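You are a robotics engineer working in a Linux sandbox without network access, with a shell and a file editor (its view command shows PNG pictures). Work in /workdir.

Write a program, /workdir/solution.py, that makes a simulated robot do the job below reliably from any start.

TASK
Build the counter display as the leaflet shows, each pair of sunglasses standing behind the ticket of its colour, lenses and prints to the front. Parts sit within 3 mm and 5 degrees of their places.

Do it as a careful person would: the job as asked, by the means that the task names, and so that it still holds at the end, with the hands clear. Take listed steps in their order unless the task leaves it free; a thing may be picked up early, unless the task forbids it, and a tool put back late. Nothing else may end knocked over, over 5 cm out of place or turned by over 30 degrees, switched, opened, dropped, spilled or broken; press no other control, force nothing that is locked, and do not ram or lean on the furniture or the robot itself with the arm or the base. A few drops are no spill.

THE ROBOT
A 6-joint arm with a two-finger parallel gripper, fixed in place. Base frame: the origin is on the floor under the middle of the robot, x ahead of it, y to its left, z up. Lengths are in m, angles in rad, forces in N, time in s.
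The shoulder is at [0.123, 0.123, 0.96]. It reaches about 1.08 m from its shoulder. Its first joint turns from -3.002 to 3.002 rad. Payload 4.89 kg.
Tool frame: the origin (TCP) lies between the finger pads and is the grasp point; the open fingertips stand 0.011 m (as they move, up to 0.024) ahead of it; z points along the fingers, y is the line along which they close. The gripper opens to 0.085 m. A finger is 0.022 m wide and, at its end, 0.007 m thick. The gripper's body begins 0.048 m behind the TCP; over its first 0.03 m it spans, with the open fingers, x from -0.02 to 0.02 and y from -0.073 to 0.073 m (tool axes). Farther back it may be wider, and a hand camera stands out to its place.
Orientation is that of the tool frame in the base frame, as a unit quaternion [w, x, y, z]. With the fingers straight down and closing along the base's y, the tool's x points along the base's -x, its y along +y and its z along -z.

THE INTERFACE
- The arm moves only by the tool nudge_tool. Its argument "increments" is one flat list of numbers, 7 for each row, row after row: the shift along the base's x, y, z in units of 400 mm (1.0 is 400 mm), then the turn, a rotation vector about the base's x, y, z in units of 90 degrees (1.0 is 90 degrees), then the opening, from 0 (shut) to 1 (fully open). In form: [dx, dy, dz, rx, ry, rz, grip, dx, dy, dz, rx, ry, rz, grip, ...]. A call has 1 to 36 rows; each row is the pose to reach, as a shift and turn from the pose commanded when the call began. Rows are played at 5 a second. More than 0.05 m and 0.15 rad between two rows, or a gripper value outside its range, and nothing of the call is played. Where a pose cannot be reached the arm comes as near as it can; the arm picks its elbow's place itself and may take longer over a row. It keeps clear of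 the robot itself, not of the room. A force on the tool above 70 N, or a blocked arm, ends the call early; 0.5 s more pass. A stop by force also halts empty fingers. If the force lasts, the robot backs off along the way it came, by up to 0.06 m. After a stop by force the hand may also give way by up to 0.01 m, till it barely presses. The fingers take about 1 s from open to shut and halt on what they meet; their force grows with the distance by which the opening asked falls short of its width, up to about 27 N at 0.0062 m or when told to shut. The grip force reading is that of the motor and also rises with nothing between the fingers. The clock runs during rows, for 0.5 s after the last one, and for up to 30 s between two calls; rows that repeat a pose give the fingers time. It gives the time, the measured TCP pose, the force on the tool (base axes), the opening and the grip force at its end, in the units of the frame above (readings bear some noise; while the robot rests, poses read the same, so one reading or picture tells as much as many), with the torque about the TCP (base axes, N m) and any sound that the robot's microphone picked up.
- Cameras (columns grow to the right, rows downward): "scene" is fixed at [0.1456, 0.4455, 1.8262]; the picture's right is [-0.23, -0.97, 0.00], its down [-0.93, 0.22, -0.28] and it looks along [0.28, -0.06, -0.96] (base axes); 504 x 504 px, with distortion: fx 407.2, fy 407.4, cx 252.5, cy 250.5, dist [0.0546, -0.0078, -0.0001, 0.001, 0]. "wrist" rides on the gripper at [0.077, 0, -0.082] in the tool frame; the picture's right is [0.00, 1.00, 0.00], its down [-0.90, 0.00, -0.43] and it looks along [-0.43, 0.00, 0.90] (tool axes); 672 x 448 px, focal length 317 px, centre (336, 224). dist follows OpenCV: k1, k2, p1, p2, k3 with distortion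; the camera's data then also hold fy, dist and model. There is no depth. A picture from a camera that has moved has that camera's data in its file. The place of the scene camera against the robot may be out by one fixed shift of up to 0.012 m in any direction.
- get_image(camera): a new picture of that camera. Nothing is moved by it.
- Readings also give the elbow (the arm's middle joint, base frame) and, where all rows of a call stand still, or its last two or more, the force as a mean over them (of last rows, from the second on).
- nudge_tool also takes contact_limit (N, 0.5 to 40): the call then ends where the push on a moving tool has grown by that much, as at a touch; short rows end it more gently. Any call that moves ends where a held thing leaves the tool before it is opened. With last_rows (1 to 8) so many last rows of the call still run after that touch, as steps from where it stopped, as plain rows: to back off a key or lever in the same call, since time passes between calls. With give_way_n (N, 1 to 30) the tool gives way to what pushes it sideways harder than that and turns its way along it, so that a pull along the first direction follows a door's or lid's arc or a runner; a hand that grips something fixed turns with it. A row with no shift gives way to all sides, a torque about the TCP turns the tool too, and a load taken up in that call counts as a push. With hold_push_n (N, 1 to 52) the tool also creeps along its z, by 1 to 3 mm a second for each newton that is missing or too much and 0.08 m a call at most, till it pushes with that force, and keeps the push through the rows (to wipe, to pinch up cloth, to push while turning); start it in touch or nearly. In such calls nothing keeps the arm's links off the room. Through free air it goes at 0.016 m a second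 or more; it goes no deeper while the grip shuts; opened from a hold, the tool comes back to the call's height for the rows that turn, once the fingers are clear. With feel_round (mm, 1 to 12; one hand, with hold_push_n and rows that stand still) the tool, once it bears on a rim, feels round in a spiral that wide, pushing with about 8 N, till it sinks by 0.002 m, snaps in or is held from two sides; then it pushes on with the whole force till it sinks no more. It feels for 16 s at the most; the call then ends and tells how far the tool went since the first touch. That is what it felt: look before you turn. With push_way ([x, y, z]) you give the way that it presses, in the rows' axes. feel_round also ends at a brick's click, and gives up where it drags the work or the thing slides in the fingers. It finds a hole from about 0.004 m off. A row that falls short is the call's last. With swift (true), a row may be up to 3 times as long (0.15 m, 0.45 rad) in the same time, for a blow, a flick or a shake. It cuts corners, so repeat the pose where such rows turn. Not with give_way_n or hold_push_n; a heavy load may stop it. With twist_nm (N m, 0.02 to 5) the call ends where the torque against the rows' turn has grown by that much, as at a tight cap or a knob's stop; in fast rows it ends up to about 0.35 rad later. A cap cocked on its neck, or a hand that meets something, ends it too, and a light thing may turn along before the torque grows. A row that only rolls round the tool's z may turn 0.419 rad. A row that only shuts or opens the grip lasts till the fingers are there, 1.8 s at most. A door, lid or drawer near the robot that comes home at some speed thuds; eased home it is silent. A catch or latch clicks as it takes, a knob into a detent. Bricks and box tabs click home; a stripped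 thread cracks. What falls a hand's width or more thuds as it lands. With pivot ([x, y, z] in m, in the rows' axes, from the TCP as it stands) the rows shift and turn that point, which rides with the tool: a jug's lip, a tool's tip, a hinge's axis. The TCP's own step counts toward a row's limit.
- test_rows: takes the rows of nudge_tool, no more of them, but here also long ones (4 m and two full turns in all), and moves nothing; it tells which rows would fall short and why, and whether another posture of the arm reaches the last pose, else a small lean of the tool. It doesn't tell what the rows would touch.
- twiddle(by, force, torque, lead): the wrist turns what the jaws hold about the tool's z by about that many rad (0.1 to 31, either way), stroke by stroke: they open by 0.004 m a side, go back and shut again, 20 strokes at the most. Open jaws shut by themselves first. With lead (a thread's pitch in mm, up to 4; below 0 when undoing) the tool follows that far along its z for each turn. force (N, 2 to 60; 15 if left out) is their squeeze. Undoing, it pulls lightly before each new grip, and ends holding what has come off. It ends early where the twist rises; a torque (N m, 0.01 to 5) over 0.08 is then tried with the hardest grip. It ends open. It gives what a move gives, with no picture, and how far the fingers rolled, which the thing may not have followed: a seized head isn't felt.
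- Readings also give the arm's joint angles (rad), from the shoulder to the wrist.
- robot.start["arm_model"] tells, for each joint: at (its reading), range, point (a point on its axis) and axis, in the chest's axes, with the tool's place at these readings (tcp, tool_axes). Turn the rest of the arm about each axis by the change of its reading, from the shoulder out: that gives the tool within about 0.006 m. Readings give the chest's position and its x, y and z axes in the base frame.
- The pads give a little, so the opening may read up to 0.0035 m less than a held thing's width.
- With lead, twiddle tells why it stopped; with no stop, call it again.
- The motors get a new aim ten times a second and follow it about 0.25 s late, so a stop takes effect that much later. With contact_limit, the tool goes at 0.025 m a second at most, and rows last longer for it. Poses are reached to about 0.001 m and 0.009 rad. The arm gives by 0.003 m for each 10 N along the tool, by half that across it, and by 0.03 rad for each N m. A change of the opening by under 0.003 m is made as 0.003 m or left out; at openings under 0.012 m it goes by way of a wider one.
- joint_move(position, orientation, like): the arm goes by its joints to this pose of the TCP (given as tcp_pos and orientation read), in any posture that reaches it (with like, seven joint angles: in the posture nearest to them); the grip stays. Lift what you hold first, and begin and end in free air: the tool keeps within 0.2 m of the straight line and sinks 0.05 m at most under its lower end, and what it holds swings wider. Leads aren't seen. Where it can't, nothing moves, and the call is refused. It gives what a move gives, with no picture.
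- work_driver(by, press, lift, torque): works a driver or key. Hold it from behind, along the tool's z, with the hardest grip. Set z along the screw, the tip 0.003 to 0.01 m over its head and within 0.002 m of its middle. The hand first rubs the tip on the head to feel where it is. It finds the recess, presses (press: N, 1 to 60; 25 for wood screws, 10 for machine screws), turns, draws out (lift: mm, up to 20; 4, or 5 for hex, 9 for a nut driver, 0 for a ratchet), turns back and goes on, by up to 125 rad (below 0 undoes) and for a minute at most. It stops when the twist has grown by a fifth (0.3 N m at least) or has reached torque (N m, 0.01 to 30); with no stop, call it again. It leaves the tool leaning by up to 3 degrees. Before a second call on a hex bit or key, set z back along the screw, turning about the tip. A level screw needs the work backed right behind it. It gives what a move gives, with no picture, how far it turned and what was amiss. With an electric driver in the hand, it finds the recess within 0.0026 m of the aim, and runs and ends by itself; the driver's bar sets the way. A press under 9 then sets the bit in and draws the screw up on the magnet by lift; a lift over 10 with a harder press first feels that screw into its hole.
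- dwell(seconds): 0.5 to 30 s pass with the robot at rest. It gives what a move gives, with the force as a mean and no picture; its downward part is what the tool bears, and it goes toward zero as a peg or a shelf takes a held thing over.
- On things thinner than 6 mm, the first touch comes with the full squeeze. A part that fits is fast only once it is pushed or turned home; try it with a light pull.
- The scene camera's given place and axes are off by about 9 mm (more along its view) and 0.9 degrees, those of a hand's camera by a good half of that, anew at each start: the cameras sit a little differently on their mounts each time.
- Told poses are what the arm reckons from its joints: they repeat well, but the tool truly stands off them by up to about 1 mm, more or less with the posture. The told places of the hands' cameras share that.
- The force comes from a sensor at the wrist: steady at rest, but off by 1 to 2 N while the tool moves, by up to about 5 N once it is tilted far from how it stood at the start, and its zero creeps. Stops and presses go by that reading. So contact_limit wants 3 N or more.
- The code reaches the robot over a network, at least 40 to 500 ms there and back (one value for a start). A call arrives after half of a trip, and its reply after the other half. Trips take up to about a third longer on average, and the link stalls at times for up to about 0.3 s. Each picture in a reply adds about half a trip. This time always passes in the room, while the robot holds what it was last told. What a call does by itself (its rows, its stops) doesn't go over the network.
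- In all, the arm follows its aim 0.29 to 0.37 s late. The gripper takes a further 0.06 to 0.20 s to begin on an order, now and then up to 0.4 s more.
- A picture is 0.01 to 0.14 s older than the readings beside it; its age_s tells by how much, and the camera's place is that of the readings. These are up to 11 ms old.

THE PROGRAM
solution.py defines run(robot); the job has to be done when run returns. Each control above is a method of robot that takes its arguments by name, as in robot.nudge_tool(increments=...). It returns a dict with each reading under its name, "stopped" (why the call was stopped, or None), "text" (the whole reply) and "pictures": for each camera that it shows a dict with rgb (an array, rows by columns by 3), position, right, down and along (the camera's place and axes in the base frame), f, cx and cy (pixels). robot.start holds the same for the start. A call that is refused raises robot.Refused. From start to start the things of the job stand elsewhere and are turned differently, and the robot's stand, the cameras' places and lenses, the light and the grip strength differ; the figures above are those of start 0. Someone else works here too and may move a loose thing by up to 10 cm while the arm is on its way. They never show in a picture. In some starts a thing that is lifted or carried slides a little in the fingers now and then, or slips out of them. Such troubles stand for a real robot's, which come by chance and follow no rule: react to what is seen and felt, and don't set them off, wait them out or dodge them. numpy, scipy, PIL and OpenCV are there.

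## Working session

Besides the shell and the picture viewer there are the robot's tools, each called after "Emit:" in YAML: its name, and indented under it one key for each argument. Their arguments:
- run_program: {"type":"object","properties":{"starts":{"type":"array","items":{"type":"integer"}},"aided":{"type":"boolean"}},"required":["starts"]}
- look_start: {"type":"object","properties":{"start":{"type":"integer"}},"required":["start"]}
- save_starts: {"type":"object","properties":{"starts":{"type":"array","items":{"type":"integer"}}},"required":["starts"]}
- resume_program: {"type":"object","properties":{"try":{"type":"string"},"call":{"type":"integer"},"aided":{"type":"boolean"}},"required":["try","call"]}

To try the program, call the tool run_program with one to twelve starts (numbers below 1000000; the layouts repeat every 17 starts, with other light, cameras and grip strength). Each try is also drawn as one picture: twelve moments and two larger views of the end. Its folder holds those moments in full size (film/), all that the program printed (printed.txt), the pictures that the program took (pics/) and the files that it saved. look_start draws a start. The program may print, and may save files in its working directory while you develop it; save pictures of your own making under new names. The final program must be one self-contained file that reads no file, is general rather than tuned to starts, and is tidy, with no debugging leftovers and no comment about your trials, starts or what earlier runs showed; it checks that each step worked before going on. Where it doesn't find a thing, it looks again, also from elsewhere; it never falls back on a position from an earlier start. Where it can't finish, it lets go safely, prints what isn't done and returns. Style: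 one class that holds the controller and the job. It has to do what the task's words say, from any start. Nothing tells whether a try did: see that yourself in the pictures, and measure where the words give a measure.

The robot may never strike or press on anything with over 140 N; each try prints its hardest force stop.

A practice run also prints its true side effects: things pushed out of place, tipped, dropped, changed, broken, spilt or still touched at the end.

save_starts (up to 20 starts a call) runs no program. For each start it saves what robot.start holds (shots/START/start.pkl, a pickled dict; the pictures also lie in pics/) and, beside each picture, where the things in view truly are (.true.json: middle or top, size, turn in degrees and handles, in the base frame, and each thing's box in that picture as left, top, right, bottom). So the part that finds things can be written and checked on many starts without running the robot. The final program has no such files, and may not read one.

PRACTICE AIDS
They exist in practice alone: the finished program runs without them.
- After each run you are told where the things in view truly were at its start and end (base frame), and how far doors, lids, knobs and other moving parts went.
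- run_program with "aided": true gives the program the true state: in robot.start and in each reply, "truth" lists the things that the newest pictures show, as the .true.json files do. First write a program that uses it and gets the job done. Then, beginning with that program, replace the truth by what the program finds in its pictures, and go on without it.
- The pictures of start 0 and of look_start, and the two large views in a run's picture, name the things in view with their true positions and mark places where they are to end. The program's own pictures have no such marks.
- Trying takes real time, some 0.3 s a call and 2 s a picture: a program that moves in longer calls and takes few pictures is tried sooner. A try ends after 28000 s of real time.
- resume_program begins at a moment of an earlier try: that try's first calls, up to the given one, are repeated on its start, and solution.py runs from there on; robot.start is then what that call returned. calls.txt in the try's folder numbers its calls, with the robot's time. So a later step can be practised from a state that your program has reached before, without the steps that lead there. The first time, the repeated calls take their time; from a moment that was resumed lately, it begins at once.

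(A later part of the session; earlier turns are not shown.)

```bash
cd /workdir; cat part3.py
```

```text
    # ------------------------------------------------------------ taking stock

    def spot_base(self, view, frame, size):
        """The base's rough pose, from the colour of its wood."""
        tint = tints(view.smooth)
        usual = np.median(tint[tint[..., 2] > np.percentile(tint[..., 2], 60)], axis=0)
        wood = ramp(tint[..., 0] - usual[0], 0.08, 0.25) * ramp(tint[..., 2] - usual[2], -1.8, -1.4)
        return self.bars(BASE, [view], [wood.astype(np.float32)], frame, size, 1)[0][0]

    def calibrate(self, scene):
        """Looks at the base from several sides and finds its pose, the table's colour and the hand camera's true mount."""
        rough = self.spot_base(scene, pose(600, 300), (1200, 1800))
        heading = yaw_of(rough) + np.sign(rough[:2, 1] @ (rough[:2, 3] - self.arm.root[:2])) * np.pi / 2
        self.fixtures = [solids(pose(*rough[:3, 3], heading - np.pi / 2), np.array([block(2000, 700, -50, 150)]))]
        views, sightings = [], []
        for swing, pitch, roll, distance in ((0, -5, 0, 340), (-90, -5, 0, 330), (-30, -5, 30, 300), (0, 30, 0, 300),
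                                             (30, -5, -30, 300), (90, -5, 0, 330), (0, 0, 0, 270)):
            view = self.look(apply(rough, (0, 0, 22)), distance, heading + swing * DEG, pitch * DEG, roll * DEG)
            if not views:
                rough = self.spot_base(view, rough, (600, 450))
            tries = [self.search(BASE, rough @ pose(yaw=flip), [view], (20, 20, 24, 0, 0, 3 * DEG), (4, 4, 8, 1, 1, 1.5 * DEG))
                     for flip in ((0,) if views else (0, np.pi))]
            tries = [self.search(BASE, T, [view], (4, 4, 6, 0, 0, DEG), (1, 1, 2, 1, 1, 0.5 * DEG)) for T, _ in tries]
            seen = self.fit(BASE, max(tries, key=lambda t: t[1])[0], [view], (5, 5, 5, 0.02, 0.02, 0.02))
            view.slopes.clear()
            if seen.good > 0.55:
                views.append(view)
                sightings.append(inv(self.camera(view)) @ seen.T)
                rough = pose(*seen.T[:3, 3], yaw_of(seen.T))
        if len(views) < 5:
            raise Setback("the base was not found")

        def misses(x):
            return np.concatenate([(pixels(v, apply(inv(v.tool @ self.eye @ twist(x[4:])) @ rough @ pose(*x[:4]), BASE.P[::20]))
                                    - pixels(v, apply(M, BASE.P[::20]))).ravel() for v, M in zip(views, sightings)])

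        x = least_squares(misses, np.zeros(10), x_scale=(5, 5, 5, 0.02, 5, 5, 5, 0.01, 0.01, 0.01), loss="soft_l1").x
        self.eye = self.eye @ twist(x[4:])
        self.base = Record(form=BASE, colour=None, T=rough @ pose(*x[:4]), on=None)
        self.table, self.heading, self.things = self.base.T[2, 3], heading, [self.base]
        around = np.array([a + s * np.subtract(b, a) for a, b in rim(400, 224, 0) for s in np.linspace(0, 1, 30)])
        shown = [(view, *self.project(view, self.base.T, around)) for view in views]
        self.cast = np.median(np.vstack([tints(sample(view.smooth, uv[ok])) for view, uv, ok in shown]), axis=0)
        return views

    def fit_mount(self, things, views):
        """Refines the hand camera's mount, the table's height and the poses of things that rest on it, all at once."""
        def rest(x, i):
            return things[i].T @ pose(x[7 + 3 * i], x[8 + 3 * i], x[6], x[9 + 3 * i])

        for thing in things:
            thing.T = pose(*thing.T[:2, 3], self.table, yaw_of(thing.T))
        x = self.adjust([(view, thing.form, lambda x, v=view, i=i: inv(v.tool @ self.eye @ twist(x[:6])) @ rest(x, i), ())
                         for view in views for i, thing in enumerate(things)],
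                        (5, 5, 5, 0.01, 0.01, 0.01, 3) + (5, 5, 0.02) * len(things), (5, 4, 3, 2, 1.5)).x
        self.eye, self.table = self.eye @ twist(x[:6]), self.table + x[6]
        for i, thing in enumerate(things):
            thing.T = rest(x, i)

    def read_leaflet(self, bench):
        """Finds the leaflet's plan; gives its pose and the colour that it shows over each post."""
        for across in (130, 20, 240, -100, -220):
            view = self.look(apply(bench, (across, 195, 45)), 310, self.heading, 30 * DEG)
            tries = [T if T[:2, 0] @ bench[:2, 0] > 0 else T @ pose(yaw=np.pi) for T, _ in
                     self.bars(PLAN, [view], [self.tone(view, "wood")], bench @ pose(across, 230), (500, 220), 4)]
            T, score = max((self.search(PLAN, T, [view], (16, 20, 0, 0, 0, 0.2), (2, 2, 1, 1, 1, 0.03)) for T in tries),
                           key=lambda t: t[1])
            seen = self.fit(PLAN, T, [view], (3, 3, 1, 0.02, 0.005, 0.03))
            if seen.good > 0.7 and seen.count > 0.6 * len(PLAN.P):
                break
        else:
            raise Setback("the leaflet's plan was not found")
        view = self.look(apply(seen.T, (0, 0, 45)), 220, yaw_of(seen.T) + np.pi / 2, 35 * DEG)
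        T = self.fit(PLAN, seen.T, [view], (3, 3, 1, 0.02, 0.005, 0.03)).T @ SHEET
        spots = [(x, y) for y in (-56, 16) for x in (-85, 85)]
        patch = np.array([(x, y, 0) for x in range(-70, 71, 2) for y in range(-12, 13, 2)])
        tint = np.array([tints(sample(view.smooth, self.project(view, T, (patch + (*spot, 0)) * PLAN_SCALE)[0]))[:, :2].mean(0)
                         for spot in spots])
        hue = dict(zip(COLOURS, np.array([(0.9, 0.45), (0.2, -1), (-0.4, 0.9), (-0.85, -0.5)])))
        order = max(itertools.permutations(COLOURS), key=lambda names: sum(t @ hue[n] for t, n in zip(tint, names)))
        DBG("plan", order, tint - tint.mean(0))
        return T, dict(zip(spots, order))

    def fill_racks(self, views):
        """Finds the parts that stand in the racks."""
        for rack in [t for t in self.things if t.form in (POST_RACK, TICKET_RACK, STAND)]:
            if any(t.on is rack for t in self.things):
                continue
            slots = {POST_RACK: [[(form, pose(x, 0, 6, np.pi / 2)) for form in (UPRIGHT, TALL_POST, SHORT_POST)]
                                 for x in range(-125, 126, 50)],
                     TICKET_RACK: [[(TICKET, pose(x, 0, 5))] for x in (-90, -30, 30, 90)],
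                     STAND: [[(MIRROR, pose(z=5))]]}[rack.form]
            for slot in slots:
                parts = [Record(form=form, colour=None, T=rack.T @ at, on=rack, slot=at) for form, at in slot]
                part, seen = max(((part, self.fit_seated(part, self.best_views(views, part.form, part.T))) for part in parts),
                                 key=lambda pair: pair[1].good)
                if seen.good > 0.5 or part.form is MIRROR:
                    part.T = seen.T
                    if part.form is TICKET:
                        strip = [(x, 0, 22) for x in range(-14, 15, 2)]
                        shown = [(v, *self.project(v, part.T, strip)) for v in self.best_views(views, TICKET, part.T)]
                        part.colour = max(COLOURS, key=lambda c: sum(sample(self.tone(v, c), uv)[ok].sum() for v, uv, ok in shown))
                    self.things.append(part)

    def fit_seated(self, part, views, span=1.0):
        """Fits a part that stands in a hole or slot, where it may lean."""
        others = self.around(part)
        T = part.on.T @ part.slot
        about = T @ pose(z=7)
        if part.form is MIRROR:
            T = self.search(MIRROR, T, views, (3, 0, 0, 0.07, 0, 0.012), (1, 1, 1, 0.007, 1, 0.012), others, about)[0]
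            return self.fit(MIRROR, T, views, (1, 0.5, 0.5, 0.02, 0.001, 0.01), others, about)
        step = min(1 / part.form.size[2], 0.04)
        lean = 0.08 if part.form is TICKET else 0.02
        T = self.search(part.form, T, views, (span, span, 0, lean, 0.02, 0), (1, 1, 1, step, step, 1), others, about)[0]
        return self.fit(part.form, T, views, (0.6, 0.6, 0.4, lean / 2, 0.01, 0.02), others, about)

    def around(self, thing):
        return [t for t in self.things if t is not thing and apart(t.T, thing.T) < 330]

    def missing(self):
        wanted = [(POST_RACK, None, 1), (TICKET_RACK, None, 1), (STAND, None, 1), (HEADER, None, 1), (CRADLE, None, 4),
                  *((GLASSES, colour, 1) for colour in COLOURS), (UPRIGHT, None, 2), (TALL_POST, None, 2), (MIRROR, None, 1),
                  *((TICKET, colour, 1) for colour in COLOURS), (SHORT_POST, None, 2)]
        counts = [(form, colour, n - sum(t.form is form and t.colour == colour for t in self.things)) for form, colour, n in wanted]
        return [entry for entry in counts if entry[2] > 0]

    def take_stock(self):
        """Calibrates the camera, reads the leaflet and finds every part."""
        scene = self.make_view(self.robot.start["pictures"]["scene"], False)
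        self.move(raised(self.tool, max(0, self.table + 290 - self.tool[2, 3])))
        try:
            views = self.calibrate(scene)
        except Setback:
            self.travel(self.within_reach(pose(380, -150, self.table + 320) @ DOWN))
            views = self.calibrate(self.picture("scene"))
        bench = pose(*self.base.T[:3, 3], self.heading - np.pi / 2)
        self.fixtures = [solids(bench, np.array([block(2000, 700, -50, 0), block(700, 330, 0, 215, 560, -100),
                                                 block(700, 700, 0, 190, -560, 0), block(700, 370, 0, 215, 560, 200)]))]
        sheet, colours = self.read_leaflet(bench)
        self.fixtures.append(solids(sheet, LEAFLET))
        stations = ((-400, 80, 20), (-420, -150, 20), (-130, -190, 0), (130, -190, 0), (330, -150, 0), (520, -130, -20), (420, 70, -20))
        for shift, pitch in ((0, 5), (90, 20), (-70, -10)):
            views += [self.look(apply(bench, (u + shift * np.sign(u), v, 20)), 400, self.heading + swing * DEG, pitch * DEG)
                      for u, v, swing in stations]
            for stage in ((POST_RACK, TICKET_RACK, STAND, HEADER, CRADLE), (GLASSES, SHORT_POST)):
                for form, colour, count in self.missing():
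                    if form in stage:
                        self.things += self.find(form, views, bench @ pose(0, -20), (1300, 720), count, colour, self.things)
                if STAND in stage:
                    self.fit_mount([t for t in self.things if t.form in (BASE, POST_RACK, TICKET_RACK, HEADER, CRADLE)], views)
                    self.fill_racks(views)
                for view in views:
                    view.slopes.clear()
            if not self.missing():
                break
        else:
            raise Setback("not found: " + ", ".join(f"{colour or ''} {form.name}".strip() for form, colour, _ in self.missing()))
        across = np.concatenate([apply(inv(bench) @ t.T, t.form.P)[:, 0] for t in self.things])
        self.fixtures = [solids(raised(bench, self.table - bench[2, 3]),
                                np.array([block(2000, 800, -50, -6), block(400, 800, 0, 220, across.max() + 290),
                                          block(400, 800, 0, 120, across.min() - 320)])), solids(sheet, LEAFLET)]
        self.list_seats(colours)
        DBG("stock", [(t.form.name, t.colour, (inv(bench) @ t.T)[:2, 3].round()) for t in self.things])

    def list_seats(self, colours):
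        """The seats in the leaflet's order: the part that each takes, on what, where, and how deep it goes in."""
        def seat(form, on, at, depth, colour=None):
            self.seats.append(Record(form=form, colour=colour, on=on, at=at, depth=depth, part=None))
            return self.seats[-1]

        uprights = [seat(UPRIGHT, [], pose(x, 74, 6), 16) for x in (-75, 75)]
        mirror = seat(MIRROR, uprights, pose(0, 74, 22), 150)
        seat(HEADER, uprights + [mirror], pose(0, 74, 162), 10)
        posts = {(x, y): seat(form, [], pose(x, y, 6), 16) for form, y in ((TALL_POST, 16), (SHORT_POST, -56)) for x in (-85, 85)}
        cradles = {spot: seat(CRADLE, [posts[spot]], posts[spot].at @ pose(0, -6, posts[spot].form.boxes[0, 1, 2]), 10)
                   for spot in colours}
        for form, at, depth in ((TICKET, pose(0, -19.5, 15), 7), (GLASSES, pose(0, 6, 16), 6)):
            for spot, cradle in cradles.items():
                seat(form, [cradle], cradle.at @ at, depth, colours[spot])

    # ------------------------------------------------------------ keeping track

    def shift(self, thing, T):
        """Notes a thing's new pose; what stands on it goes along."""
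        change = T @ inv(thing.T)
        for other in self.things:
            if other is thing or other.on is thing:
                other.T = change @ other.T

    def locate(self, thing, views, trust=True):
        """Finds a thing that stands on the table again, also if it was moved; tells whether it is in sight."""
        others = self.around(thing)
        seen = self.refine(thing.form, thing.T, views, thing.colour, others, 4.0)
        if self.convincing(thing.form, seen):
            if trust or apart(seen.T, thing.T) > 4:
                self.shift(thing, seen.T)
            return True
        found = self.find(thing.form, views, thing.T, np.add(thing.form.bar[0], (260, 260)), 1, thing.colour,
                          [t for t in others if t.on is not thing])
        DBG("moved?", thing.form.name, thing.colour, seen.good, seen.count, [apart(f.T, thing.T) for f in found])
        for match in found:
            turned = not thing.form.sided and match.T[:2, 0] @ thing.T[:2, 0] < 0
            self.shift(thing, match.T @ pose(yaw=np.pi * turned))
        return bool(found)

    def sight(self, part):
        """Looks at a part and its neighbours, until the part is found."""
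        carrier = part.on or part
        for distance, swing, pitch in ((230, 0, 5), (340, 0, 5), (330, -50, 15), (330, 50, -10)):
            top = apply(part.T, (0, 0, 0.7 * part.form.size[2]))
            view = self.look(top, distance, self.bearing(part.T) + swing * DEG, pitch * DEG)
            found = self.locate(carrier, [view])
            for other in self.things:
                if other.on is None and other is not carrier and self.project(view, other.T, other.form.P)[1].mean() > 0.8:
                    self.locate(other, [view], trust=False)
            if found and part.on:
                seen = self.fit_seated(part, [view])
                found = self.convincing(part.form, seen) or part.form is MIRROR
                part.T = seen.T if found else part.T
            if found:
                return view
        raise Setback(f"the {part.form.name} was not found")

    def read_front(self, part):
        """Turns a part's own frame so that its print is on the front."""
        heading = yaw_of(part.T) + np.sign(part.T[:2, 1] @ (part.T[:2, 3] - self.arm.root[:2])) * np.pi / 2
        view = self.look(apply(part.T, (0, 0, 15)), 190, heading - np.pi / 2, 0.0, 38 * DEG)
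        printed, front = self.lettered(part, view)
        if printed != front:
            part.T = part.T @ pose(yaw=np.pi)
            if part.on:
                part.slot = part.slot @ pose(yaw=np.pi)

    # ------------------------------------------------------------ handling

    def grasps(self, part):
        """Each way to hold a part: its cost, the tool's pose in the part's frame, and the width between the jaws."""
        found = []
        for rank, (yaw, x, y, z, past) in enumerate(part.form.grips):
            width = part.form.size[0 if yaw else 1] - 2 * abs(y)
            for tilt, flip in itertools.product(range(-56, 57, 8), (0, 180)):
                G = (pose(x, y, z, (yaw + flip) * DEG) @ turn("y", tilt * DEG) @ DOWN @ pose(z=past - fingertip(width)))
                if gaps(*solids(G, hand_boxes(width)[6:]), *solids(np.eye(4), part.form.boxes)).min() > 1:
                    found.append((abs(tilt) / 8 + (tilt / 30) ** 2 + abs(x) / 6 + 0.6 * (rank % 2) + yaw / 180, G, width))
        return sorted(found, key=lambda grasp: grasp[0])

    def approach_cost(self, T, gap, part, supports, lift):
        """What it costs to come down onto the tool pose T and rise from it; infinite where that can't be done."""
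        ends = np.array([T, raised(T, lift)])
        if not self.reaches(ends).all():
            return np.inf
        way = self.within_reach([raised(T, dz) for dz in (0, 8, 20, 35, 50, 70, 90, 120)])
        room = self.clearance(way, gap, [t for t in self.things if t is not part and t not in supports]).min()
        if supports:
            boxes = [np.concatenate(p) for p in zip(*(solids(t.T, t.form.boxes) for t in supports))]
            room = min(room, gaps(*solids(T, hand_boxes(gap)), *boxes).min() + 4)
        spare = self.posture(ends).spare.min()
        return np.inf if room < 1.5 or T[2, 3] < self.table else 40 / room + 0.1 * max(25 - spare, 0)

    def plan_grasp(self, part, seat):
        """The best grasp for taking a part from where it is to its seat, or None."""
        best = None
        goals = [self.base.T @ seat.at @ pose(yaw=2 * np.pi * k / part.form.turns) for k in range(part.form.turns)]
        lift = 30 + (part.on.form.size[2] - part.slot[2, 3] if part.on else 0)
        for cost, G, width in self.grasps(part):
            if best and cost + 1.4 > best.cost:
                break
            if not self.reaches(part.T @ G):
                continue
            supports = [self.base] + [s.part for s in seat.on if s.form is CRADLE]
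            placing, k = min((self.approach_cost(goal @ G, width + 7, part, supports, seat.depth + 12), k)
                             for k, goal in enumerate(goals))
            if best and cost + placing > best.cost or np.isinf(placing):
                continue
            for slack, toll in ((22, 0), (14, 1), (8, 3)):
                total = cost + placing + toll + self.approach_cost(part.T @ G, width + slack, part, [part.on] if part.on else [], lift)
                if np.isfinite(total) and (best is None or total < best.cost):
                    best = Record(cost=total, G=G, width=width, opening=width + slack, lift=lift,
                                  turn=pose(yaw=2 * np.pi * k / part.form.turns))
        DBG("grasp", part.form.name, best and (best.cost, best.G[:3, 3], np.degrees(np.arccos(-best.G[2, 2])), best.opening))
        return best

    def pick(self, part, grasp, first_view):
        """Takes a part and lifts it clear."""
        self.opening = grasp.opening
        above = part.form.size[2] - apply(grasp.G, (0, 0, fingertip(grasp.opening)))[2] + 22
        self.travel(self.within_reach(raised(part.T @ grasp.G, above)))
        view = self.picture()
        if part.on:
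            seen = self.fit(part.form, part.T, [view], (1.2, 1.2, 0.3, 0.004, 0.004, 0.02), self.around(part))
        elif part.form is GLASSES:
            seen = self.fit_colour(part.colour, part.T, [first_view, view], (2, 2, 0, 0, 0, 0.05))
        else:
            seen = self.fit(part.form, part.T, [view], (2, 2, 0.3, 0, 0, 4 / part.form.size[0]), self.around(part))
        if not self.convincing(part.form, seen) and part.form is not MIRROR:
            raise Setback(f"the {part.form.name} is no longer where it was")
        part.T = seen.T
        T = part.T @ grasp.G
        self.move(self.within_reach(raised(T, above - 14)), 8.0)
        if not self.move(T, 4.0, contact_limit=8) and apart(self.tool, T) > 2:
            self.move(self.within_reach(raised(T, above)))
            raise Setback(f"the fingers met something on their way round the {part.form.name}")
        self.set_opening(0)
        DBG("gripped", self.gap, grasp.width, self.force)
        if not grasp.width - 5 < self.gap < grasp.width + 3 or self.gap < 0.6 * grasp.width - 1:
            self.set_opening(grasp.opening)
            self.move(self.within_reach(raised(T, above)))
            raise Setback(f"the fingers missed the {part.form.name}")
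        self.held, self.grip, part.width = part, inv(grasp.G), grasp.width
        up = part.T[:3, 2] if part.on else np.array([0, 0, 1.0])
        part.on = None
        self.move(shifted(self.tool, up * grasp.lift), 6.0)

    def fit_held(self, view):
        """Measures how the part sits in the fingers, where it may have slid or swung."""
        part, T = self.held, view.tool @ self.grip
        pads = view.tool @ pose(z=fingertip(part.width) - 9)
        if part.form is GLASSES:
            seen = self.fit_colour(part.colour, T, [view], (3, 1, 3, 0.02, 0.08, 0.02), pads)
        else:
            seen = self.fit(part.form, T, [view], (1.5, 0.5, 1.0, 0.003, 0.015, 0.003), (), pads)
        DBG("held", part.form.name, seen.good, seen.count, seen.x[:3], np.degrees(seen.x[3:]))
        if self.convincing(part.form, seen):
            self.grip = inv(view.tool) @ seen.T
        part.T = view.tool @ self.grip

    def measure_seat(self, seat, view):
        """The pose that a part takes in its seat, from what the picture shows of the base and of the parts beneath."""
        seen = self.fit(BASE, self.base.T, [view], (1.5, 1.5, 0.5, 0, 0, 0.004), self.around(self.base))
        DBG("base", seen.good, seen.count, seen.x[:3], np.degrees(seen.x[5]))
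        if self.convincing(BASE, seen):
            self.shift(self.base, seen.T)
        goal = self.base.T @ seat.at
        carriers = [s for s in seat.on if s.form is not MIRROR]
        offsets = []
        for below in carriers:
            part = below.part
            lean = 0.01 if part.form is not CRADLE else 0.005
            seen = self.fit(part.form, part.T, [view], (0.7, 0.7, 0.4, lean, lean, 0.015), self.around(part))
            if self.convincing(part.form, seen):
                part.T = seen.T
            DBG("carrier", part.form.name, seen.good, seen.count, (inv(self.base.T @ below.at) @ part.T)[:3, 3], np.degrees(rotvec(inv(self.base.T @ below.at) @ part.T)))
            if part.form is CRADLE:
                return part.T @ inv(below.at) @ seat.at
            top = (0, 0, part.form.size[2])
            offsets.append(apply(part.T, top) - apply(self.base.T @ below.at, top))
        return shifted(goal, np.mean(offsets, axis=0) * (1, 1, 0)) if offsets else goal

    def insert(self, seat, goal):
        """Lowers the held part into its seat by feel, trying beside the aim where it lands on the rim."""
        home = goal @ inv(self.grip)
        ring = [(0, 0), (1, 0), (-1, 0), (0, 1), (0, -1), (1, 1), (-1, -1), (1, -1), (-1, 1), (2, 0), (-2, 0), (0, 2), (0, -2)]
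        for dx, dy in ring:
            aim = shifted(home, goal[:3, :2] @ (1.2 * dx, 1.2 * dy))
            self.move(raised(aim, seat.depth + 3), 4.0)
            heights = np.r_[np.arange(seat.depth + 2, max(seat.depth - 12, 8), -1.2), np.arange(seat.depth - 12, 8, -4),
                            np.arange(min(8, seat.depth + 2), -6, -1.2)]
            self.play([raised(aim, h) for h in heights], contact_limit=8)
            left = self.tool[2, 3] - home[2, 3]
            DBG("insert", dx, dy, left, self.force, (inv(goal) @ self.tool @ self.grip)[:3, 3])
            if left < min(0.5 * seat.depth, 8):
                return
            self.move(raised(self.tool, seat.depth + 3 - left), 4.0)
        raise Setback(f"the {seat.form.name} did not go into its seat")

    def place(self, seat, grasp):
        """Carries the held part to its seat, puts it in and lets go."""
        part = self.held
        self.fit_held(self.picture())
        self.travel(raised(self.base.T @ seat.at @ grasp.turn @ inv(self.grip), seat.depth + 10))
        view = self.picture()
        self.fit_held(view)
        self.insert(seat, self.measure_seat(seat, view) @ grasp.turn)
        part.T, part.on, seat.part, self.held = self.tool @ self.grip @ inv(grasp.turn), self.base, part, None
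        part.slot = seat.at
        self.set_opening(max(part.width + 7, 13))
        above = part.form.size[2] - apply(grasp.G, (0, 0, fingertip(self.opening)))[2] + 18
        self.move(self.within_reach(raised(self.tool, above)), 8.0)
        view = self.picture()
        if part.form is GLASSES:
            seen = self.fit_colour(part.colour, part.T, [view], (2, 2, 0.5, 0.02, 0.01, 0.03))
        else:
            seen = self.fit(part.form, part.T, [view], (1, 1, 1, 0.01, 0.01, 0.02), self.around(part))
        DBG("placed", part.form.name, seen.good, seen.count, (inv(self.base.T @ seat.at) @ seen.T)[:3, 3], np.degrees(rotvec(inv(self.base.T @ seat.at) @ seen.T)))
        if self.convincing(part.form, seen):
            part.T = seen.T

    def fill(self, seat):
        """Brings a part of the right kind to a seat."""
        parts = [t for t in self.things if t.form is seat.form and t.colour == seat.colour and t.on is not self.base]
        part = min(parts, key=lambda t: self.radius(t.T))
        DBG("=====", seat.form.name, seat.colour, seat.at[:3, 3])
        view = self.sight(part)
        if part.form.lettering:
            self.read_front(part)
        grasp = self.plan_grasp(part, seat)
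        if grasp is None:
            raise Setback(f"no grasp was found for the {part.form.name}")
        self.pick(part, grasp, view)
        self.place(seat, grasp)

    def build(self):
        try:
            self.take_stock()
            for seat in self.seats:
                for attempt in range(3):
                    try:
                        self.fill(seat)
                        break
                    except Setback as setback:
                        DBG("SETBACK", setback)
                        if self.held or attempt == 2:
                            raise
            self.look(apply(self.base.T, (0, 0, 80)), 380, self.heading, 35 * DEG)
        except Setback as setback:
            print("Not done:", setback)


def run(robot):
    DisplayBuilder(robot).build()
```

```bash
cd /workdir; echo ------; cat dbg.py; echo -----; cat rec.py; echo -----; cat viz.py; echo -----; cat solution.py; cat mk.sh; cat truth.py; ls; ls runs
```

```text
------
import numpy as np,pickle,time
class D:
    f=None;robot=None;fits=None;echo=False
    def start(s,robot): s.f=open('dbg.txt','w');s.robot=robot;s.fits=open('fits.pkl','wb');s.t=time.time()
    def fmt(s,x):
        if isinstance(x,np.ndarray): return '['+' '.join(s.fmt(v) for v in x)+']'
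        if isinstance(x,(list,tuple)): return '('+' '.join(s.fmt(v) for v in x)+')'
        if isinstance(x,(float,np.floating)): return ('%.2f'%x if abs(x)<10 else '%.1f'%x)
        return str(x)
    def __call__(s,*a):
        t='#%d '%(s.robot.n if s.robot else 0)+' '.join(s.fmt(x) for x in a)
        if s.f: s.f.write(t+'\n');s.f.flush()
        if s.echo: print(t)
    def move(s,c,goal,options):
        r=c.reading
        if r['stopped'] or 'out of reach' in r['text'] or 'sound' in r['text'] or 'heard' in r['text']:
            s('  move',r['stopped'],c.tool[:3,3]-goal[:3,3],'gap',c.gap,'F',c.force,[l for l in r['text'].split('\n') if 'reach' in l or 'sound' in l or 'heard' in l])
    def view(s,c,v): v.n=s.robot.n if s.robot else 0
    def fit(s,c,form,res,views,others):
        if s.fits: pickle.dump(dict(n=s.robot.n,form=form.name,T=res.T,good=res.good,count=res.count,eye=c.eye,views=[v.n for v in views],others=[(o.form.name,o.T) for o in others]),s.fits);s.fits.flush()
DBG=D()
-----
import pickle,sys
class Rec:
    def __init__(s,robot): s._r=robot; s.start=robot.start; s.Refused=robot.Refused; s.f=open('log.pkl','wb'); pickle.dump(('start',{},robot.start),s.f); s.n=0
    def __getattr__(s,name):
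        def call(**kw):
            r=getattr(s._r,name)(**kw); s.n+=1; pickle.dump((name,kw,r),s.f); s.f.flush(); return r
        return call
def read(d):
    f=open(d+'/log.pkl','rb');out=[]
    while True:
        try: out.append(pickle.load(f))
        except EOFError: return out
-----
import sys,pickle,glob,numpy as np,cv2
import main,rec
from main import *
from dev import stack
np.set_printoptions(suppress=True,precision=2,linewidth=200)
FORMS={f.name:f for f in vars(main).values() if isinstance(f,Record) and hasattr(f,'P')}
class R: pass
def rundir(s): return s if '/' in str(s) else sorted(glob.glob('runs/*_start%s'%s))[-1]
def load(s,want=None):
    d=rundir(s);L=rec.read(d);r=R();r.start=L[0][2];c=DisplayBuilder(r);V={}
    for n,(name,kw,res) in enumerate(L[1:],1):
        if name=='get_image':
            if want is None or n in want:
                cam=kw['camera'];V[n]=c.make_view(res['pictures'][cam],cam=='wrist');V[n].n=n
        elif 'tcp_pos' in res: c.take_reading(res)
    F=[];f=open(d+'/fits.pkl','rb')
    try:
        while True: F.append(pickle.load(f))
    except EOFError: pass
    c.eye=F[-1]['eye'];c.table=740.
    try: c.cast=pickle.load(open(d+'/state.pkl','rb'))['cast']
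    except Exception: pass
    return c,V,F,L
def overlay(c,v,items,s=2,crop=None):
    im=cv2.resize(np.clip(v.rgb[...,::-1]*min(2,215/np.percentile(v.rgb,97)),0,255).astype(np.uint8),None,fx=s,fy=s,interpolation=cv2.INTER_CUBIC);U=[np.zeros((0,2))]
    for k,(m,T,others) in enumerate(items):
        uv=c.visible(v,m,T,others)[1] if m is not GLASSES else (lambda a:a[0][a[1]])(c.project(v,T,m.P))
        U.append(uv)
        for p in uv: cv2.circle(im,tuple(np.clip(np.round(((p+.5)*s-.5)*16),-99999,99999).astype(int)),12,[(0,0,255),(0,255,0),(255,0,255),(255,255,0)][k%4],-1,cv2.LINE_AA,4)
    U=np.vstack(U)
    if crop is not None and len(U):
        a=(np.maximum(U.min(0)-crop,0)*s).astype(int);b=((U.max(0)+crop)*s).astype(int);im=im[a[1]:b[1],a[0]:b[0]]
    im=np.ascontiguousarray(im[::-1,::-1]);cv2.putText(im,str(v.n),(3,14),0,.5,(0,255,255));return im
def items(F,n,only=None):
    return [(FORMS[f['form']],f['T'],[Record(form=FORMS[a],T=T) for a,T in f['others']]) for f in F if f['n']==n and f['views'][-1]==n and (only is None or only in f['form'])]
if __name__=='__main__':
    # viz.py start scale percol n n n ...   (n:form crops to that form; n: draws nothing)
    s,per=float(sys.argv[2]),int(sys.argv[3]);specs=[a.split(':') for a in sys.argv[4:]]
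    c,V,F,L=load(sys.argv[1],{int(a[0]) for a in specs})
    ims=[overlay(c,V[int(a[0])],items(F,int(a[0]),(a[1] or '-') if len(a)>1 else None),s,25 if len(a)>1 else None) for a in specs]
    stack([ims[i:i+per] for i in range(0,len(ims),per)],'v/a.png')
-----
import sys; sys.path.insert(0,'/workdir')
import main,dbg
from rec import Rec
def run(robot):
    robot=Rec(robot); dbg.DBG.start(robot)
    main.run(robot)
cat /workdir/part1.py /workdir/part2.py /workdir/part3.py > /workdir/main.py
import json,glob,numpy as np
from main import *
def truth(s):
    out=[]
    for f in sorted(glob.glob('shots/%d/pics/*.true.json'%(s%17))):
        for t in json.load(open(f))['things']:
            c=np.array(t['centre'])*1000
            if any(n==t['name'] and np.linalg.norm(T[:2,3]-c[:2])<3 for n,T in out): continue
            out.append((t['name'],pose(c[0],c[1],t['foot_top_z'][0]*1000,t['yaw']*DEG)))
    return out
import rec
def truth_run(d):
    out=[]
    for name,kw,res in rec.read(d):
        tr=res.get('truth') or []
        if isinstance(tr,dict): tr=tr.get('things',[])
        for t in tr:
            c=np.array(t['centre'])*1000
            if any(n==t['name'] and np.linalg.norm(T[:2,3]-c[:2])<4 for n,T,_ in out): continue
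            out.append((t['name'],pose(c[0],c[1],t['foot_top_z'][0]*1000,t['yaw']*DEG),t))
    return out
K1.npy
__pycache__
base1.npy
core.py
dbg.py
dev.py
explore.py
eye1.npy
he1.npy
m1.py
m2.py
m3.py
m4.py
m5.py
m6.py
m7.py
main.py
main_v1.py
mk.sh
mont.py
off.py
part1.py
part2.py
part3.py
pics
poses1.pkl
rec.py
runs
shots
show.py
solution.py
start0
t1.py
t2.py
t3.py
t4.py
t5.py
truth.py
v
viz.py
002_start1
003_start1
004_start1
005_start0
005_start1
005_start11
005_start2
005_start3
005_start4
006_start17
006_start18
006_start19
006_start20
006_start21
006_start22
006_start23
006_start24
006_start25
007_start23
```

```bash
cd /workdir; ls runs/007_start23 runs/007_start23/film; cat runs/007_start23/printed.txt | tail -30; grep -v '  move' runs/007_start23/dbg.txt | tail -60 | cut -c1-200
```

```text
runs/007_start23:
calls.txt
dbg.txt
film
film.png
fits.pkl
log.pkl
pics
printed.txt
solution.py

runs/007_start23/film:
00_0s.png
01_31s.png
02_80s.png
03_107s.png
04_158s.png
05_200s.png
06_279s.png
07_350s.png
08_493s.png
09_614s.png
10_799s.png
11_860s.png
Not done: no grasp was found for the sunglasses
#280 grasp ticket (8.02 [0.00 0.00 39.4] 0.00 25.0)
#280 travel None 0 21.4 [60.0 39.8]
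#285 gripped 2.70 3.00 [0.50 0.00 0.30]
#287 held ticket 1.00 81 [0.22 -0.13 0.13] [-0.03 -0.26 0.00]
#287 travel 30 0 1.50 [30.2 10.9]
#289 held ticket 1.00 82 [0.13 -0.14 -0.06] [-0.03 -0.26 0.01]
#289 base 0.94 102 [0.72 -0.40 -0.07] -0.13
#289 carrier cradle 0.91 367 [-0.04 0.24 0.21] [-0.32 -0.30 0.01]
#291 insert 0 0 -2.98 [-0.50 -1.70 5.60] [0.85 -0.26 -2.99]
#294 placed ticket 0.77 133 [0.44 0.28 -2.86] [-0.18 -0.88 -0.50]
#294 ===== ticket green [85.0 -9.50 107.0]
#294 travel 30 0 3.96 [2.36 60.0]
#296 travel None 0 42.0 [60.0 60.0]
#298 lettering ticket green 0.11 False
#298 grasp ticket (8.74 [0.00 0.00 39.4] 0.00 25.0)
#298 travel None 0 21.8 [60.0 40.8]
#303 gripped 2.70 3.00 [-0.30 -0.10 0.50]
#305 held ticket 0.99 81 [0.35 -0.18 0.25] [0.01 -0.31 0.01]
#305 travel 30 0 1.50 [29.6 11.6]
#307 held ticket 0.96 81 [-0.19 0.18 0.19] [0.03 -0.37 -0.01]
#307 base 0.94 33 [-0.67 0.31 -0.18] -0.06
#307 carrier cradle 0.79 338 [-0.90 0.16 0.14] [-0.28 0.19 0.37]
#309 insert 0 0 2.52 [-1.00 0.00 2.20] [0.47 -0.54 2.52]
#312 placed ticket 0.67 162 [-0.27 -0.28 2.78] [0.13 0.32 0.64]
#312 ===== sunglasses blue [-85.0 -56.0 58.0]
#312 travel 70 0 11.6 [2.81 60.0]
#314 grasp sunglasses (15.1 [0.00 -1.50 53.2] 0.00 45.0)
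#314 travel None 0 15.0 [60.0 33.0]
#319 gripped 23.9 23.0 [-0.10 0.00 0.00]
#321 held sunglasses 0.73 201 [0.78 -0.32 -3.54] [0.72 7.27 0.20]
#321 travel 120 0 1.50 [30.3 10.7]
#323 held sunglasses 0.69 194 [-0.72 0.05 0.29] [0.48 1.59 0.01]
#323 base 1.00 68 [0.52 -0.20 -0.09] 0.04
#323 carrier cradle 0.80 252 [-0.11 -0.12 -0.17] [0.61 -0.29 -0.62]
#325 insert 0 0 5.60 [0.30 0.20 0.70] [-0.23 0.77 5.60]
#328 insert 1 0 5.10 [0.10 -0.10 0.00] [0.09 0.54 5.10]
#331 insert -1 0 4.60 [-0.20 0.20 0.70] [-1.50 -0.07 4.58]
#334 insert 0 1 5.00 [-0.40 0.30 0.60] [-0.80 1.47 4.99]
#337 insert 0 -1 5.00 [0.00 -0.40 0.00] [-0.21 -1.20 5.02]
#340 insert 1 1 5.20 [0.30 0.00 0.80] [0.74 1.71 5.17]
#343 insert -1 -1 4.40 [0.10 -0.30 0.50] [-1.65 -2.51 4.42]
#346 insert 1 -1 4.90 [-0.60 0.00 0.50] [0.79 -1.15 4.91]
#349 insert -1 1 4.30 [0.60 -0.10 0.60] [-1.52 1.71 4.31]
#352 insert 2 0 4.40 [-0.10 0.00 -0.10] [2.06 0.17 4.39]
#355 insert -2 0 3.40 [0.10 0.00 0.70] [-2.56 0.03 3.41]
#358 insert 0 2 3.40 [-0.40 -0.20 0.20] [0.13 3.24 3.36]
#361 insert 0 -2 2.90 [0.00 0.10 -0.60] [-0.11 -1.85 2.93]
#364 placed sunglasses 0.73 217 [2.34 -9.37 2.79] [-1.33 0.29 -0.56]
#364 ===== sunglasses yellow [85.0 -56.0 58.0]
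#364 travel 70 0 13.9 [6.39 55.2]
#366 grasp sunglasses None
#366 SETBACK no grasp was found for the sunglasses
#366 ===== sunglasses yellow [85.0 -56.0 58.0]
#366 travel None 0 37.2 [54.7 55.2]
#368 grasp sunglasses None
#368 SETBACK no grasp was found for the sunglasses
#368 ===== sunglasses yellow [85.0 -56.0 58.0]
#368 travel None 0 37.5 [55.7 55.5]
#370 grasp sunglasses None
#370 SETBACK no grasp was found for the sunglasses
```

View /workdir/start0/pics/000_scene.png

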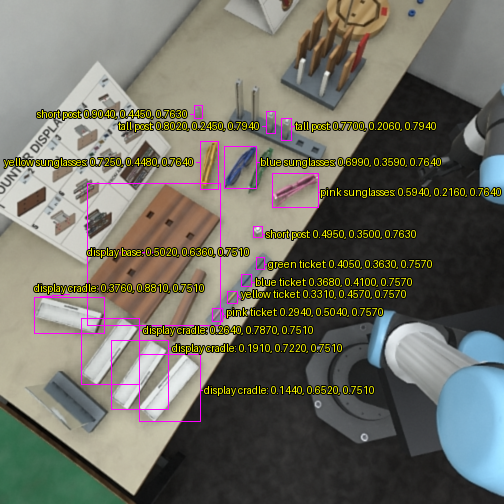

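View /workdir/runs/007_start23/film.png

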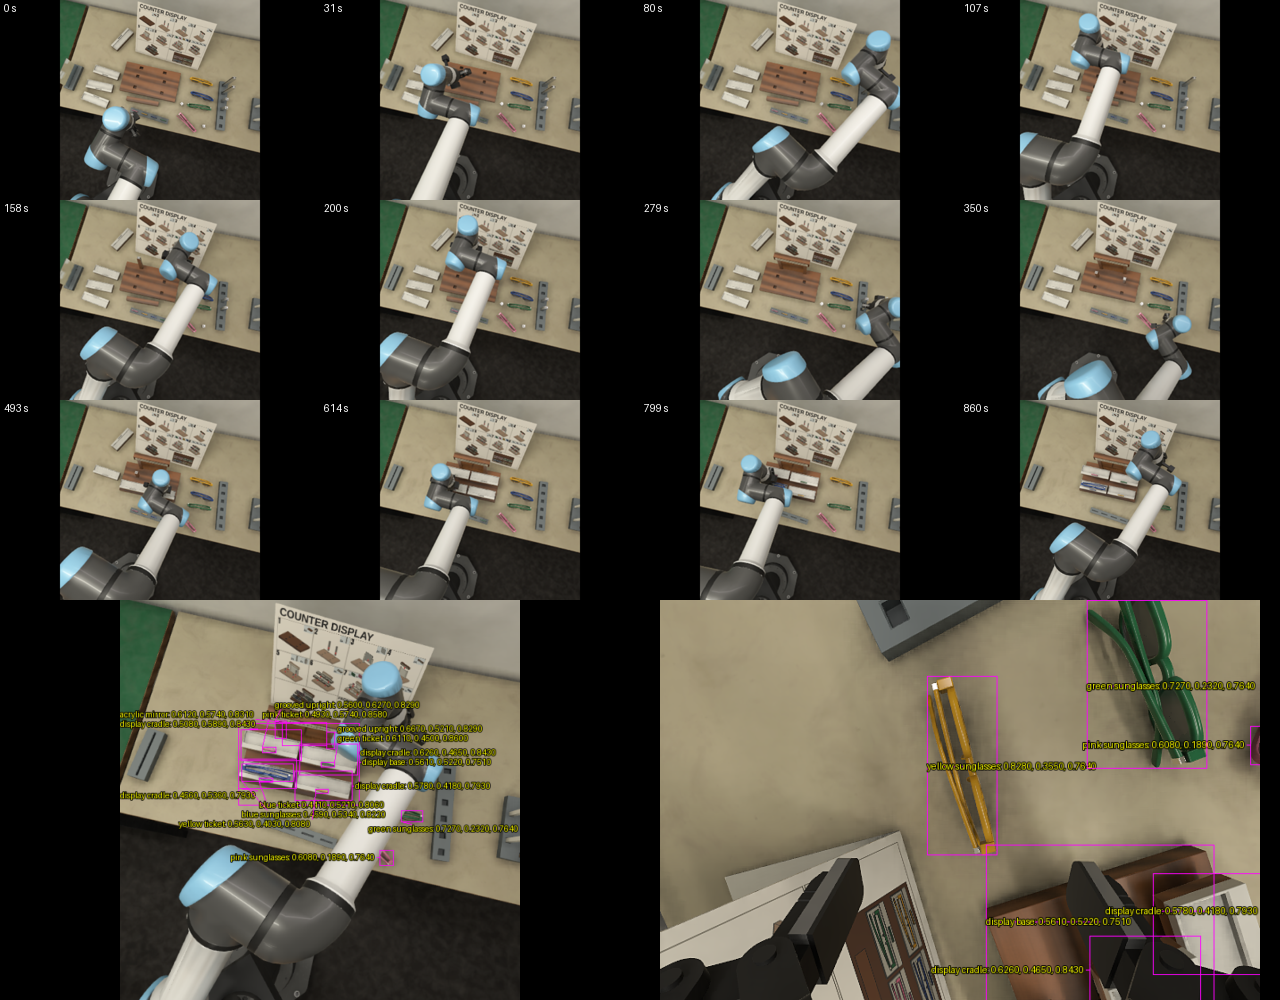

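```bash
cd /workdir; python3 viz.py 23 1.2 2 314: 316: 321: 323: 364: 366:; python3 -c "
from PIL import Image; print(Image.open('v/a.png').size)"; cat dev.py
```

```text
(1618, 1623)
import pickle,cv2,numpy as np,glob,json
from scipy.spatial.transform import Rotation as Rot
from scipy.optimize import least_squares
def load(f):
    r=pickle.load(open(f,'rb'))
    l=None
    if isinstance(r,tuple): r,l=r
    p=r['pictures']['wrist'] if 'pictures' in r else r
    return p,l
def campose(p):
    R=np.array([p['right'],p['down'],p['along']]).T
    U,_,Vt=np.linalg.svd(R); return U@Vt,np.array(p['position'])
def quatR(q): return Rot.from_quat([q[1],q[2],q[3],q[0]]).as_matrix()
def corr(p,he):
    R,t=campose(p)
    return R@Rot.from_rotvec(he[3:6]).as_matrix(), t+R@he[:3]
def sift_ba(ps,verbose=True,free_f=False):
    sift=cv2.SIFT_create(contrastThreshold=0.02)
    F=[]
    for p in ps:
        g=cv2.cvtColor(p['rgb'],cv2.COLOR_RGB2GRAY); g=cv2.resize(g,None,fx=2,fy=2,interpolation=cv2.INTER_CUBIC)
        k,d=sift.detectAndCompute(g,None); F.append((np.array([x.pt for x in k])/2-0.25-0.125,d))
    M=[]
    for i in range(len(ps)):
        for j in range(i):
            m=[a for a,b in cv2.BFMatcher().knnMatch(F[i][1],F[j][1],k=2) if a.distance<0.7*b.distance]
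            a=F[i][0][[x.queryIdx for x in m]];b=F[j][0][[x.trainIdx for x in m]]
            ok=np.linalg.norm(a-b,axis=1)>4
            if ok.sum()>5: M.append((i,j,a[ok],b[ok]))
    def res(he):
        out=[]
        for i,j,a,b in M:
            f=ps[i]['f']+(he[6] if free_f else 0)
            Ri,ti=corr(ps[i],he);Rj,tj=corr(ps[j],he)
            da=np.c_[(a-[335.5,223.5])/f,np.ones(len(a))]@Ri.T;db=np.c_[(b-[335.5,223.5])/f,np.ones(len(a))]@Rj.T
            t=tj-ti
            na=np.cross(t,da);nb=np.cross(t,db)
            e=(na*db).sum(1)/np.sqrt(((na@Rj)[:,:2]**2).sum(1)+((nb@Ri)[:,:2]**2).sum(1))*f
            out.append(e)
        return np.concatenate(out)
    x=np.zeros(7 if free_f else 6)
    for fs in(3,1,0.4): x=least_squares(res,x,loss='cauchy',f_scale=fs,x_scale=[.001]*6+[1]*free_f).x
    r=res(x)
    if verbose: print(x.round(5),len(r),np.median(abs(r)))
    return x
def proj(p,he,P):
    R,t=corr(p,he); c=(P-t)@R
    return c[...,:2]/c[...,2:]*p['f']+[335.5,223.5]
def Rz(a): return Rot.from_euler('z',a).as_matrix()
def ortho(p,he,o,ex,ey,xr,yr,s=5,grid=10):
    xs=np.arange(xr[0],xr[1],1/s);ys=np.arange(yr[1],yr[0],-1/s)
    X,Y=np.meshgrid(xs,ys)
    P=o+X[...,None]*ex/1000+Y[...,None]*ey/1000
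    uv=proj(p,he,P).astype(np.float32)
    im=cv2.remap(np.ascontiguousarray(p['rgb'][...,::-1]),uv[...,0],uv[...,1],cv2.INTER_CUBIC)
    im=np.clip(im.astype(float)*200/max(np.percentile(im,99),1),0,255).astype(np.uint8)
    for x in range(int(np.ceil(xr[0]/grid))*grid,int(xr[1]),grid):
        u=int(round((x-xr[0])*s)); im[::6,u]=(0,255,255); cv2.putText(im,str(x),(u-8,12),0,0.4,(0,0,255))
    for y in range(int(np.floor(yr[1]/grid))*grid,int(yr[0]),-grid):
        v=int(round((yr[1]-y)*s)); im[v,::6]=(0,255,255); cv2.putText(im,str(y),(0,v+4),0,0.4,(0,0,255))
    return im
import core
def V(n,d='runs/004_start1'): return core.make_view(load(f'{d}/{n}.pkl')[0])
def orth(v,eye,T,plane,c,xr,yr,s=5,grid=10):
    xs=np.arange(xr[0],xr[1],1/s);ys=np.arange(yr[1],yr[0],-1/s)
    X,Y=np.meshgrid(xs,ys);Z=np.full_like(X,c)
    P=np.stack({'z':(X,Y,Z),'y':(X,Z,Y),'x':(Z,X,Y)}[plane],-1)
    uv=core.pixels(v,core.apply(core.inv(v.tool@eye)@T,P)).astype(np.float32)
    im=cv2.remap(np.ascontiguousarray(v.rgb[...,::-1]),uv[...,0],uv[...,1],cv2.INTER_CUBIC)
    im=np.clip(im*220/max(np.percentile(im,99),1),0,255).astype(np.uint8)
    for x in range(int(np.ceil(xr[0]/grid))*grid,int(xr[1]),grid):
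        u=int(round((x-xr[0])*s)); im[::6,u]=(0,0,255); cv2.putText(im,str(x),(u-8,12),0,0.4,(255,0,0))
    for y in range(int(np.floor(yr[1]/grid))*grid,int(yr[0]),-grid):
        v_=int(round((yr[1]-y)*s)); im[v_,::6]=(0,0,255); cv2.putText(im,str(y),(0,v_+4),0,0.4,(255,0,0))
    return im
def stack(rows,out):
    R=[]
    for r in rows:
        h=max(i.shape[0] for i in r); R.append(np.hstack([np.pad(i,((0,h-i.shape[0]),(0,3),(0,0))) for i in r]))
    w=max(r.shape[1] for r in R); cv2.imwrite(out,np.vstack([np.pad(r,((0,3),(0,w-r.shape[1]),(0,0))) for r in R]))
def tri(obs,eye):
    A=np.zeros((3,3));b=np.zeros(3)
    for v,(x,y) in obs:   # pixel in the picture turned by 180 degrees
        cam=v.tool@eye;d=cam[:3,:3]@np.r_[(np.array([671-x,447-y])-v.c)/v.f,1];d/=np.linalg.norm(d);M=np.eye(3)-np.outer(d,d);A+=M;b+=M@cam[:3,3]
    return np.linalg.solve(A,b)
```

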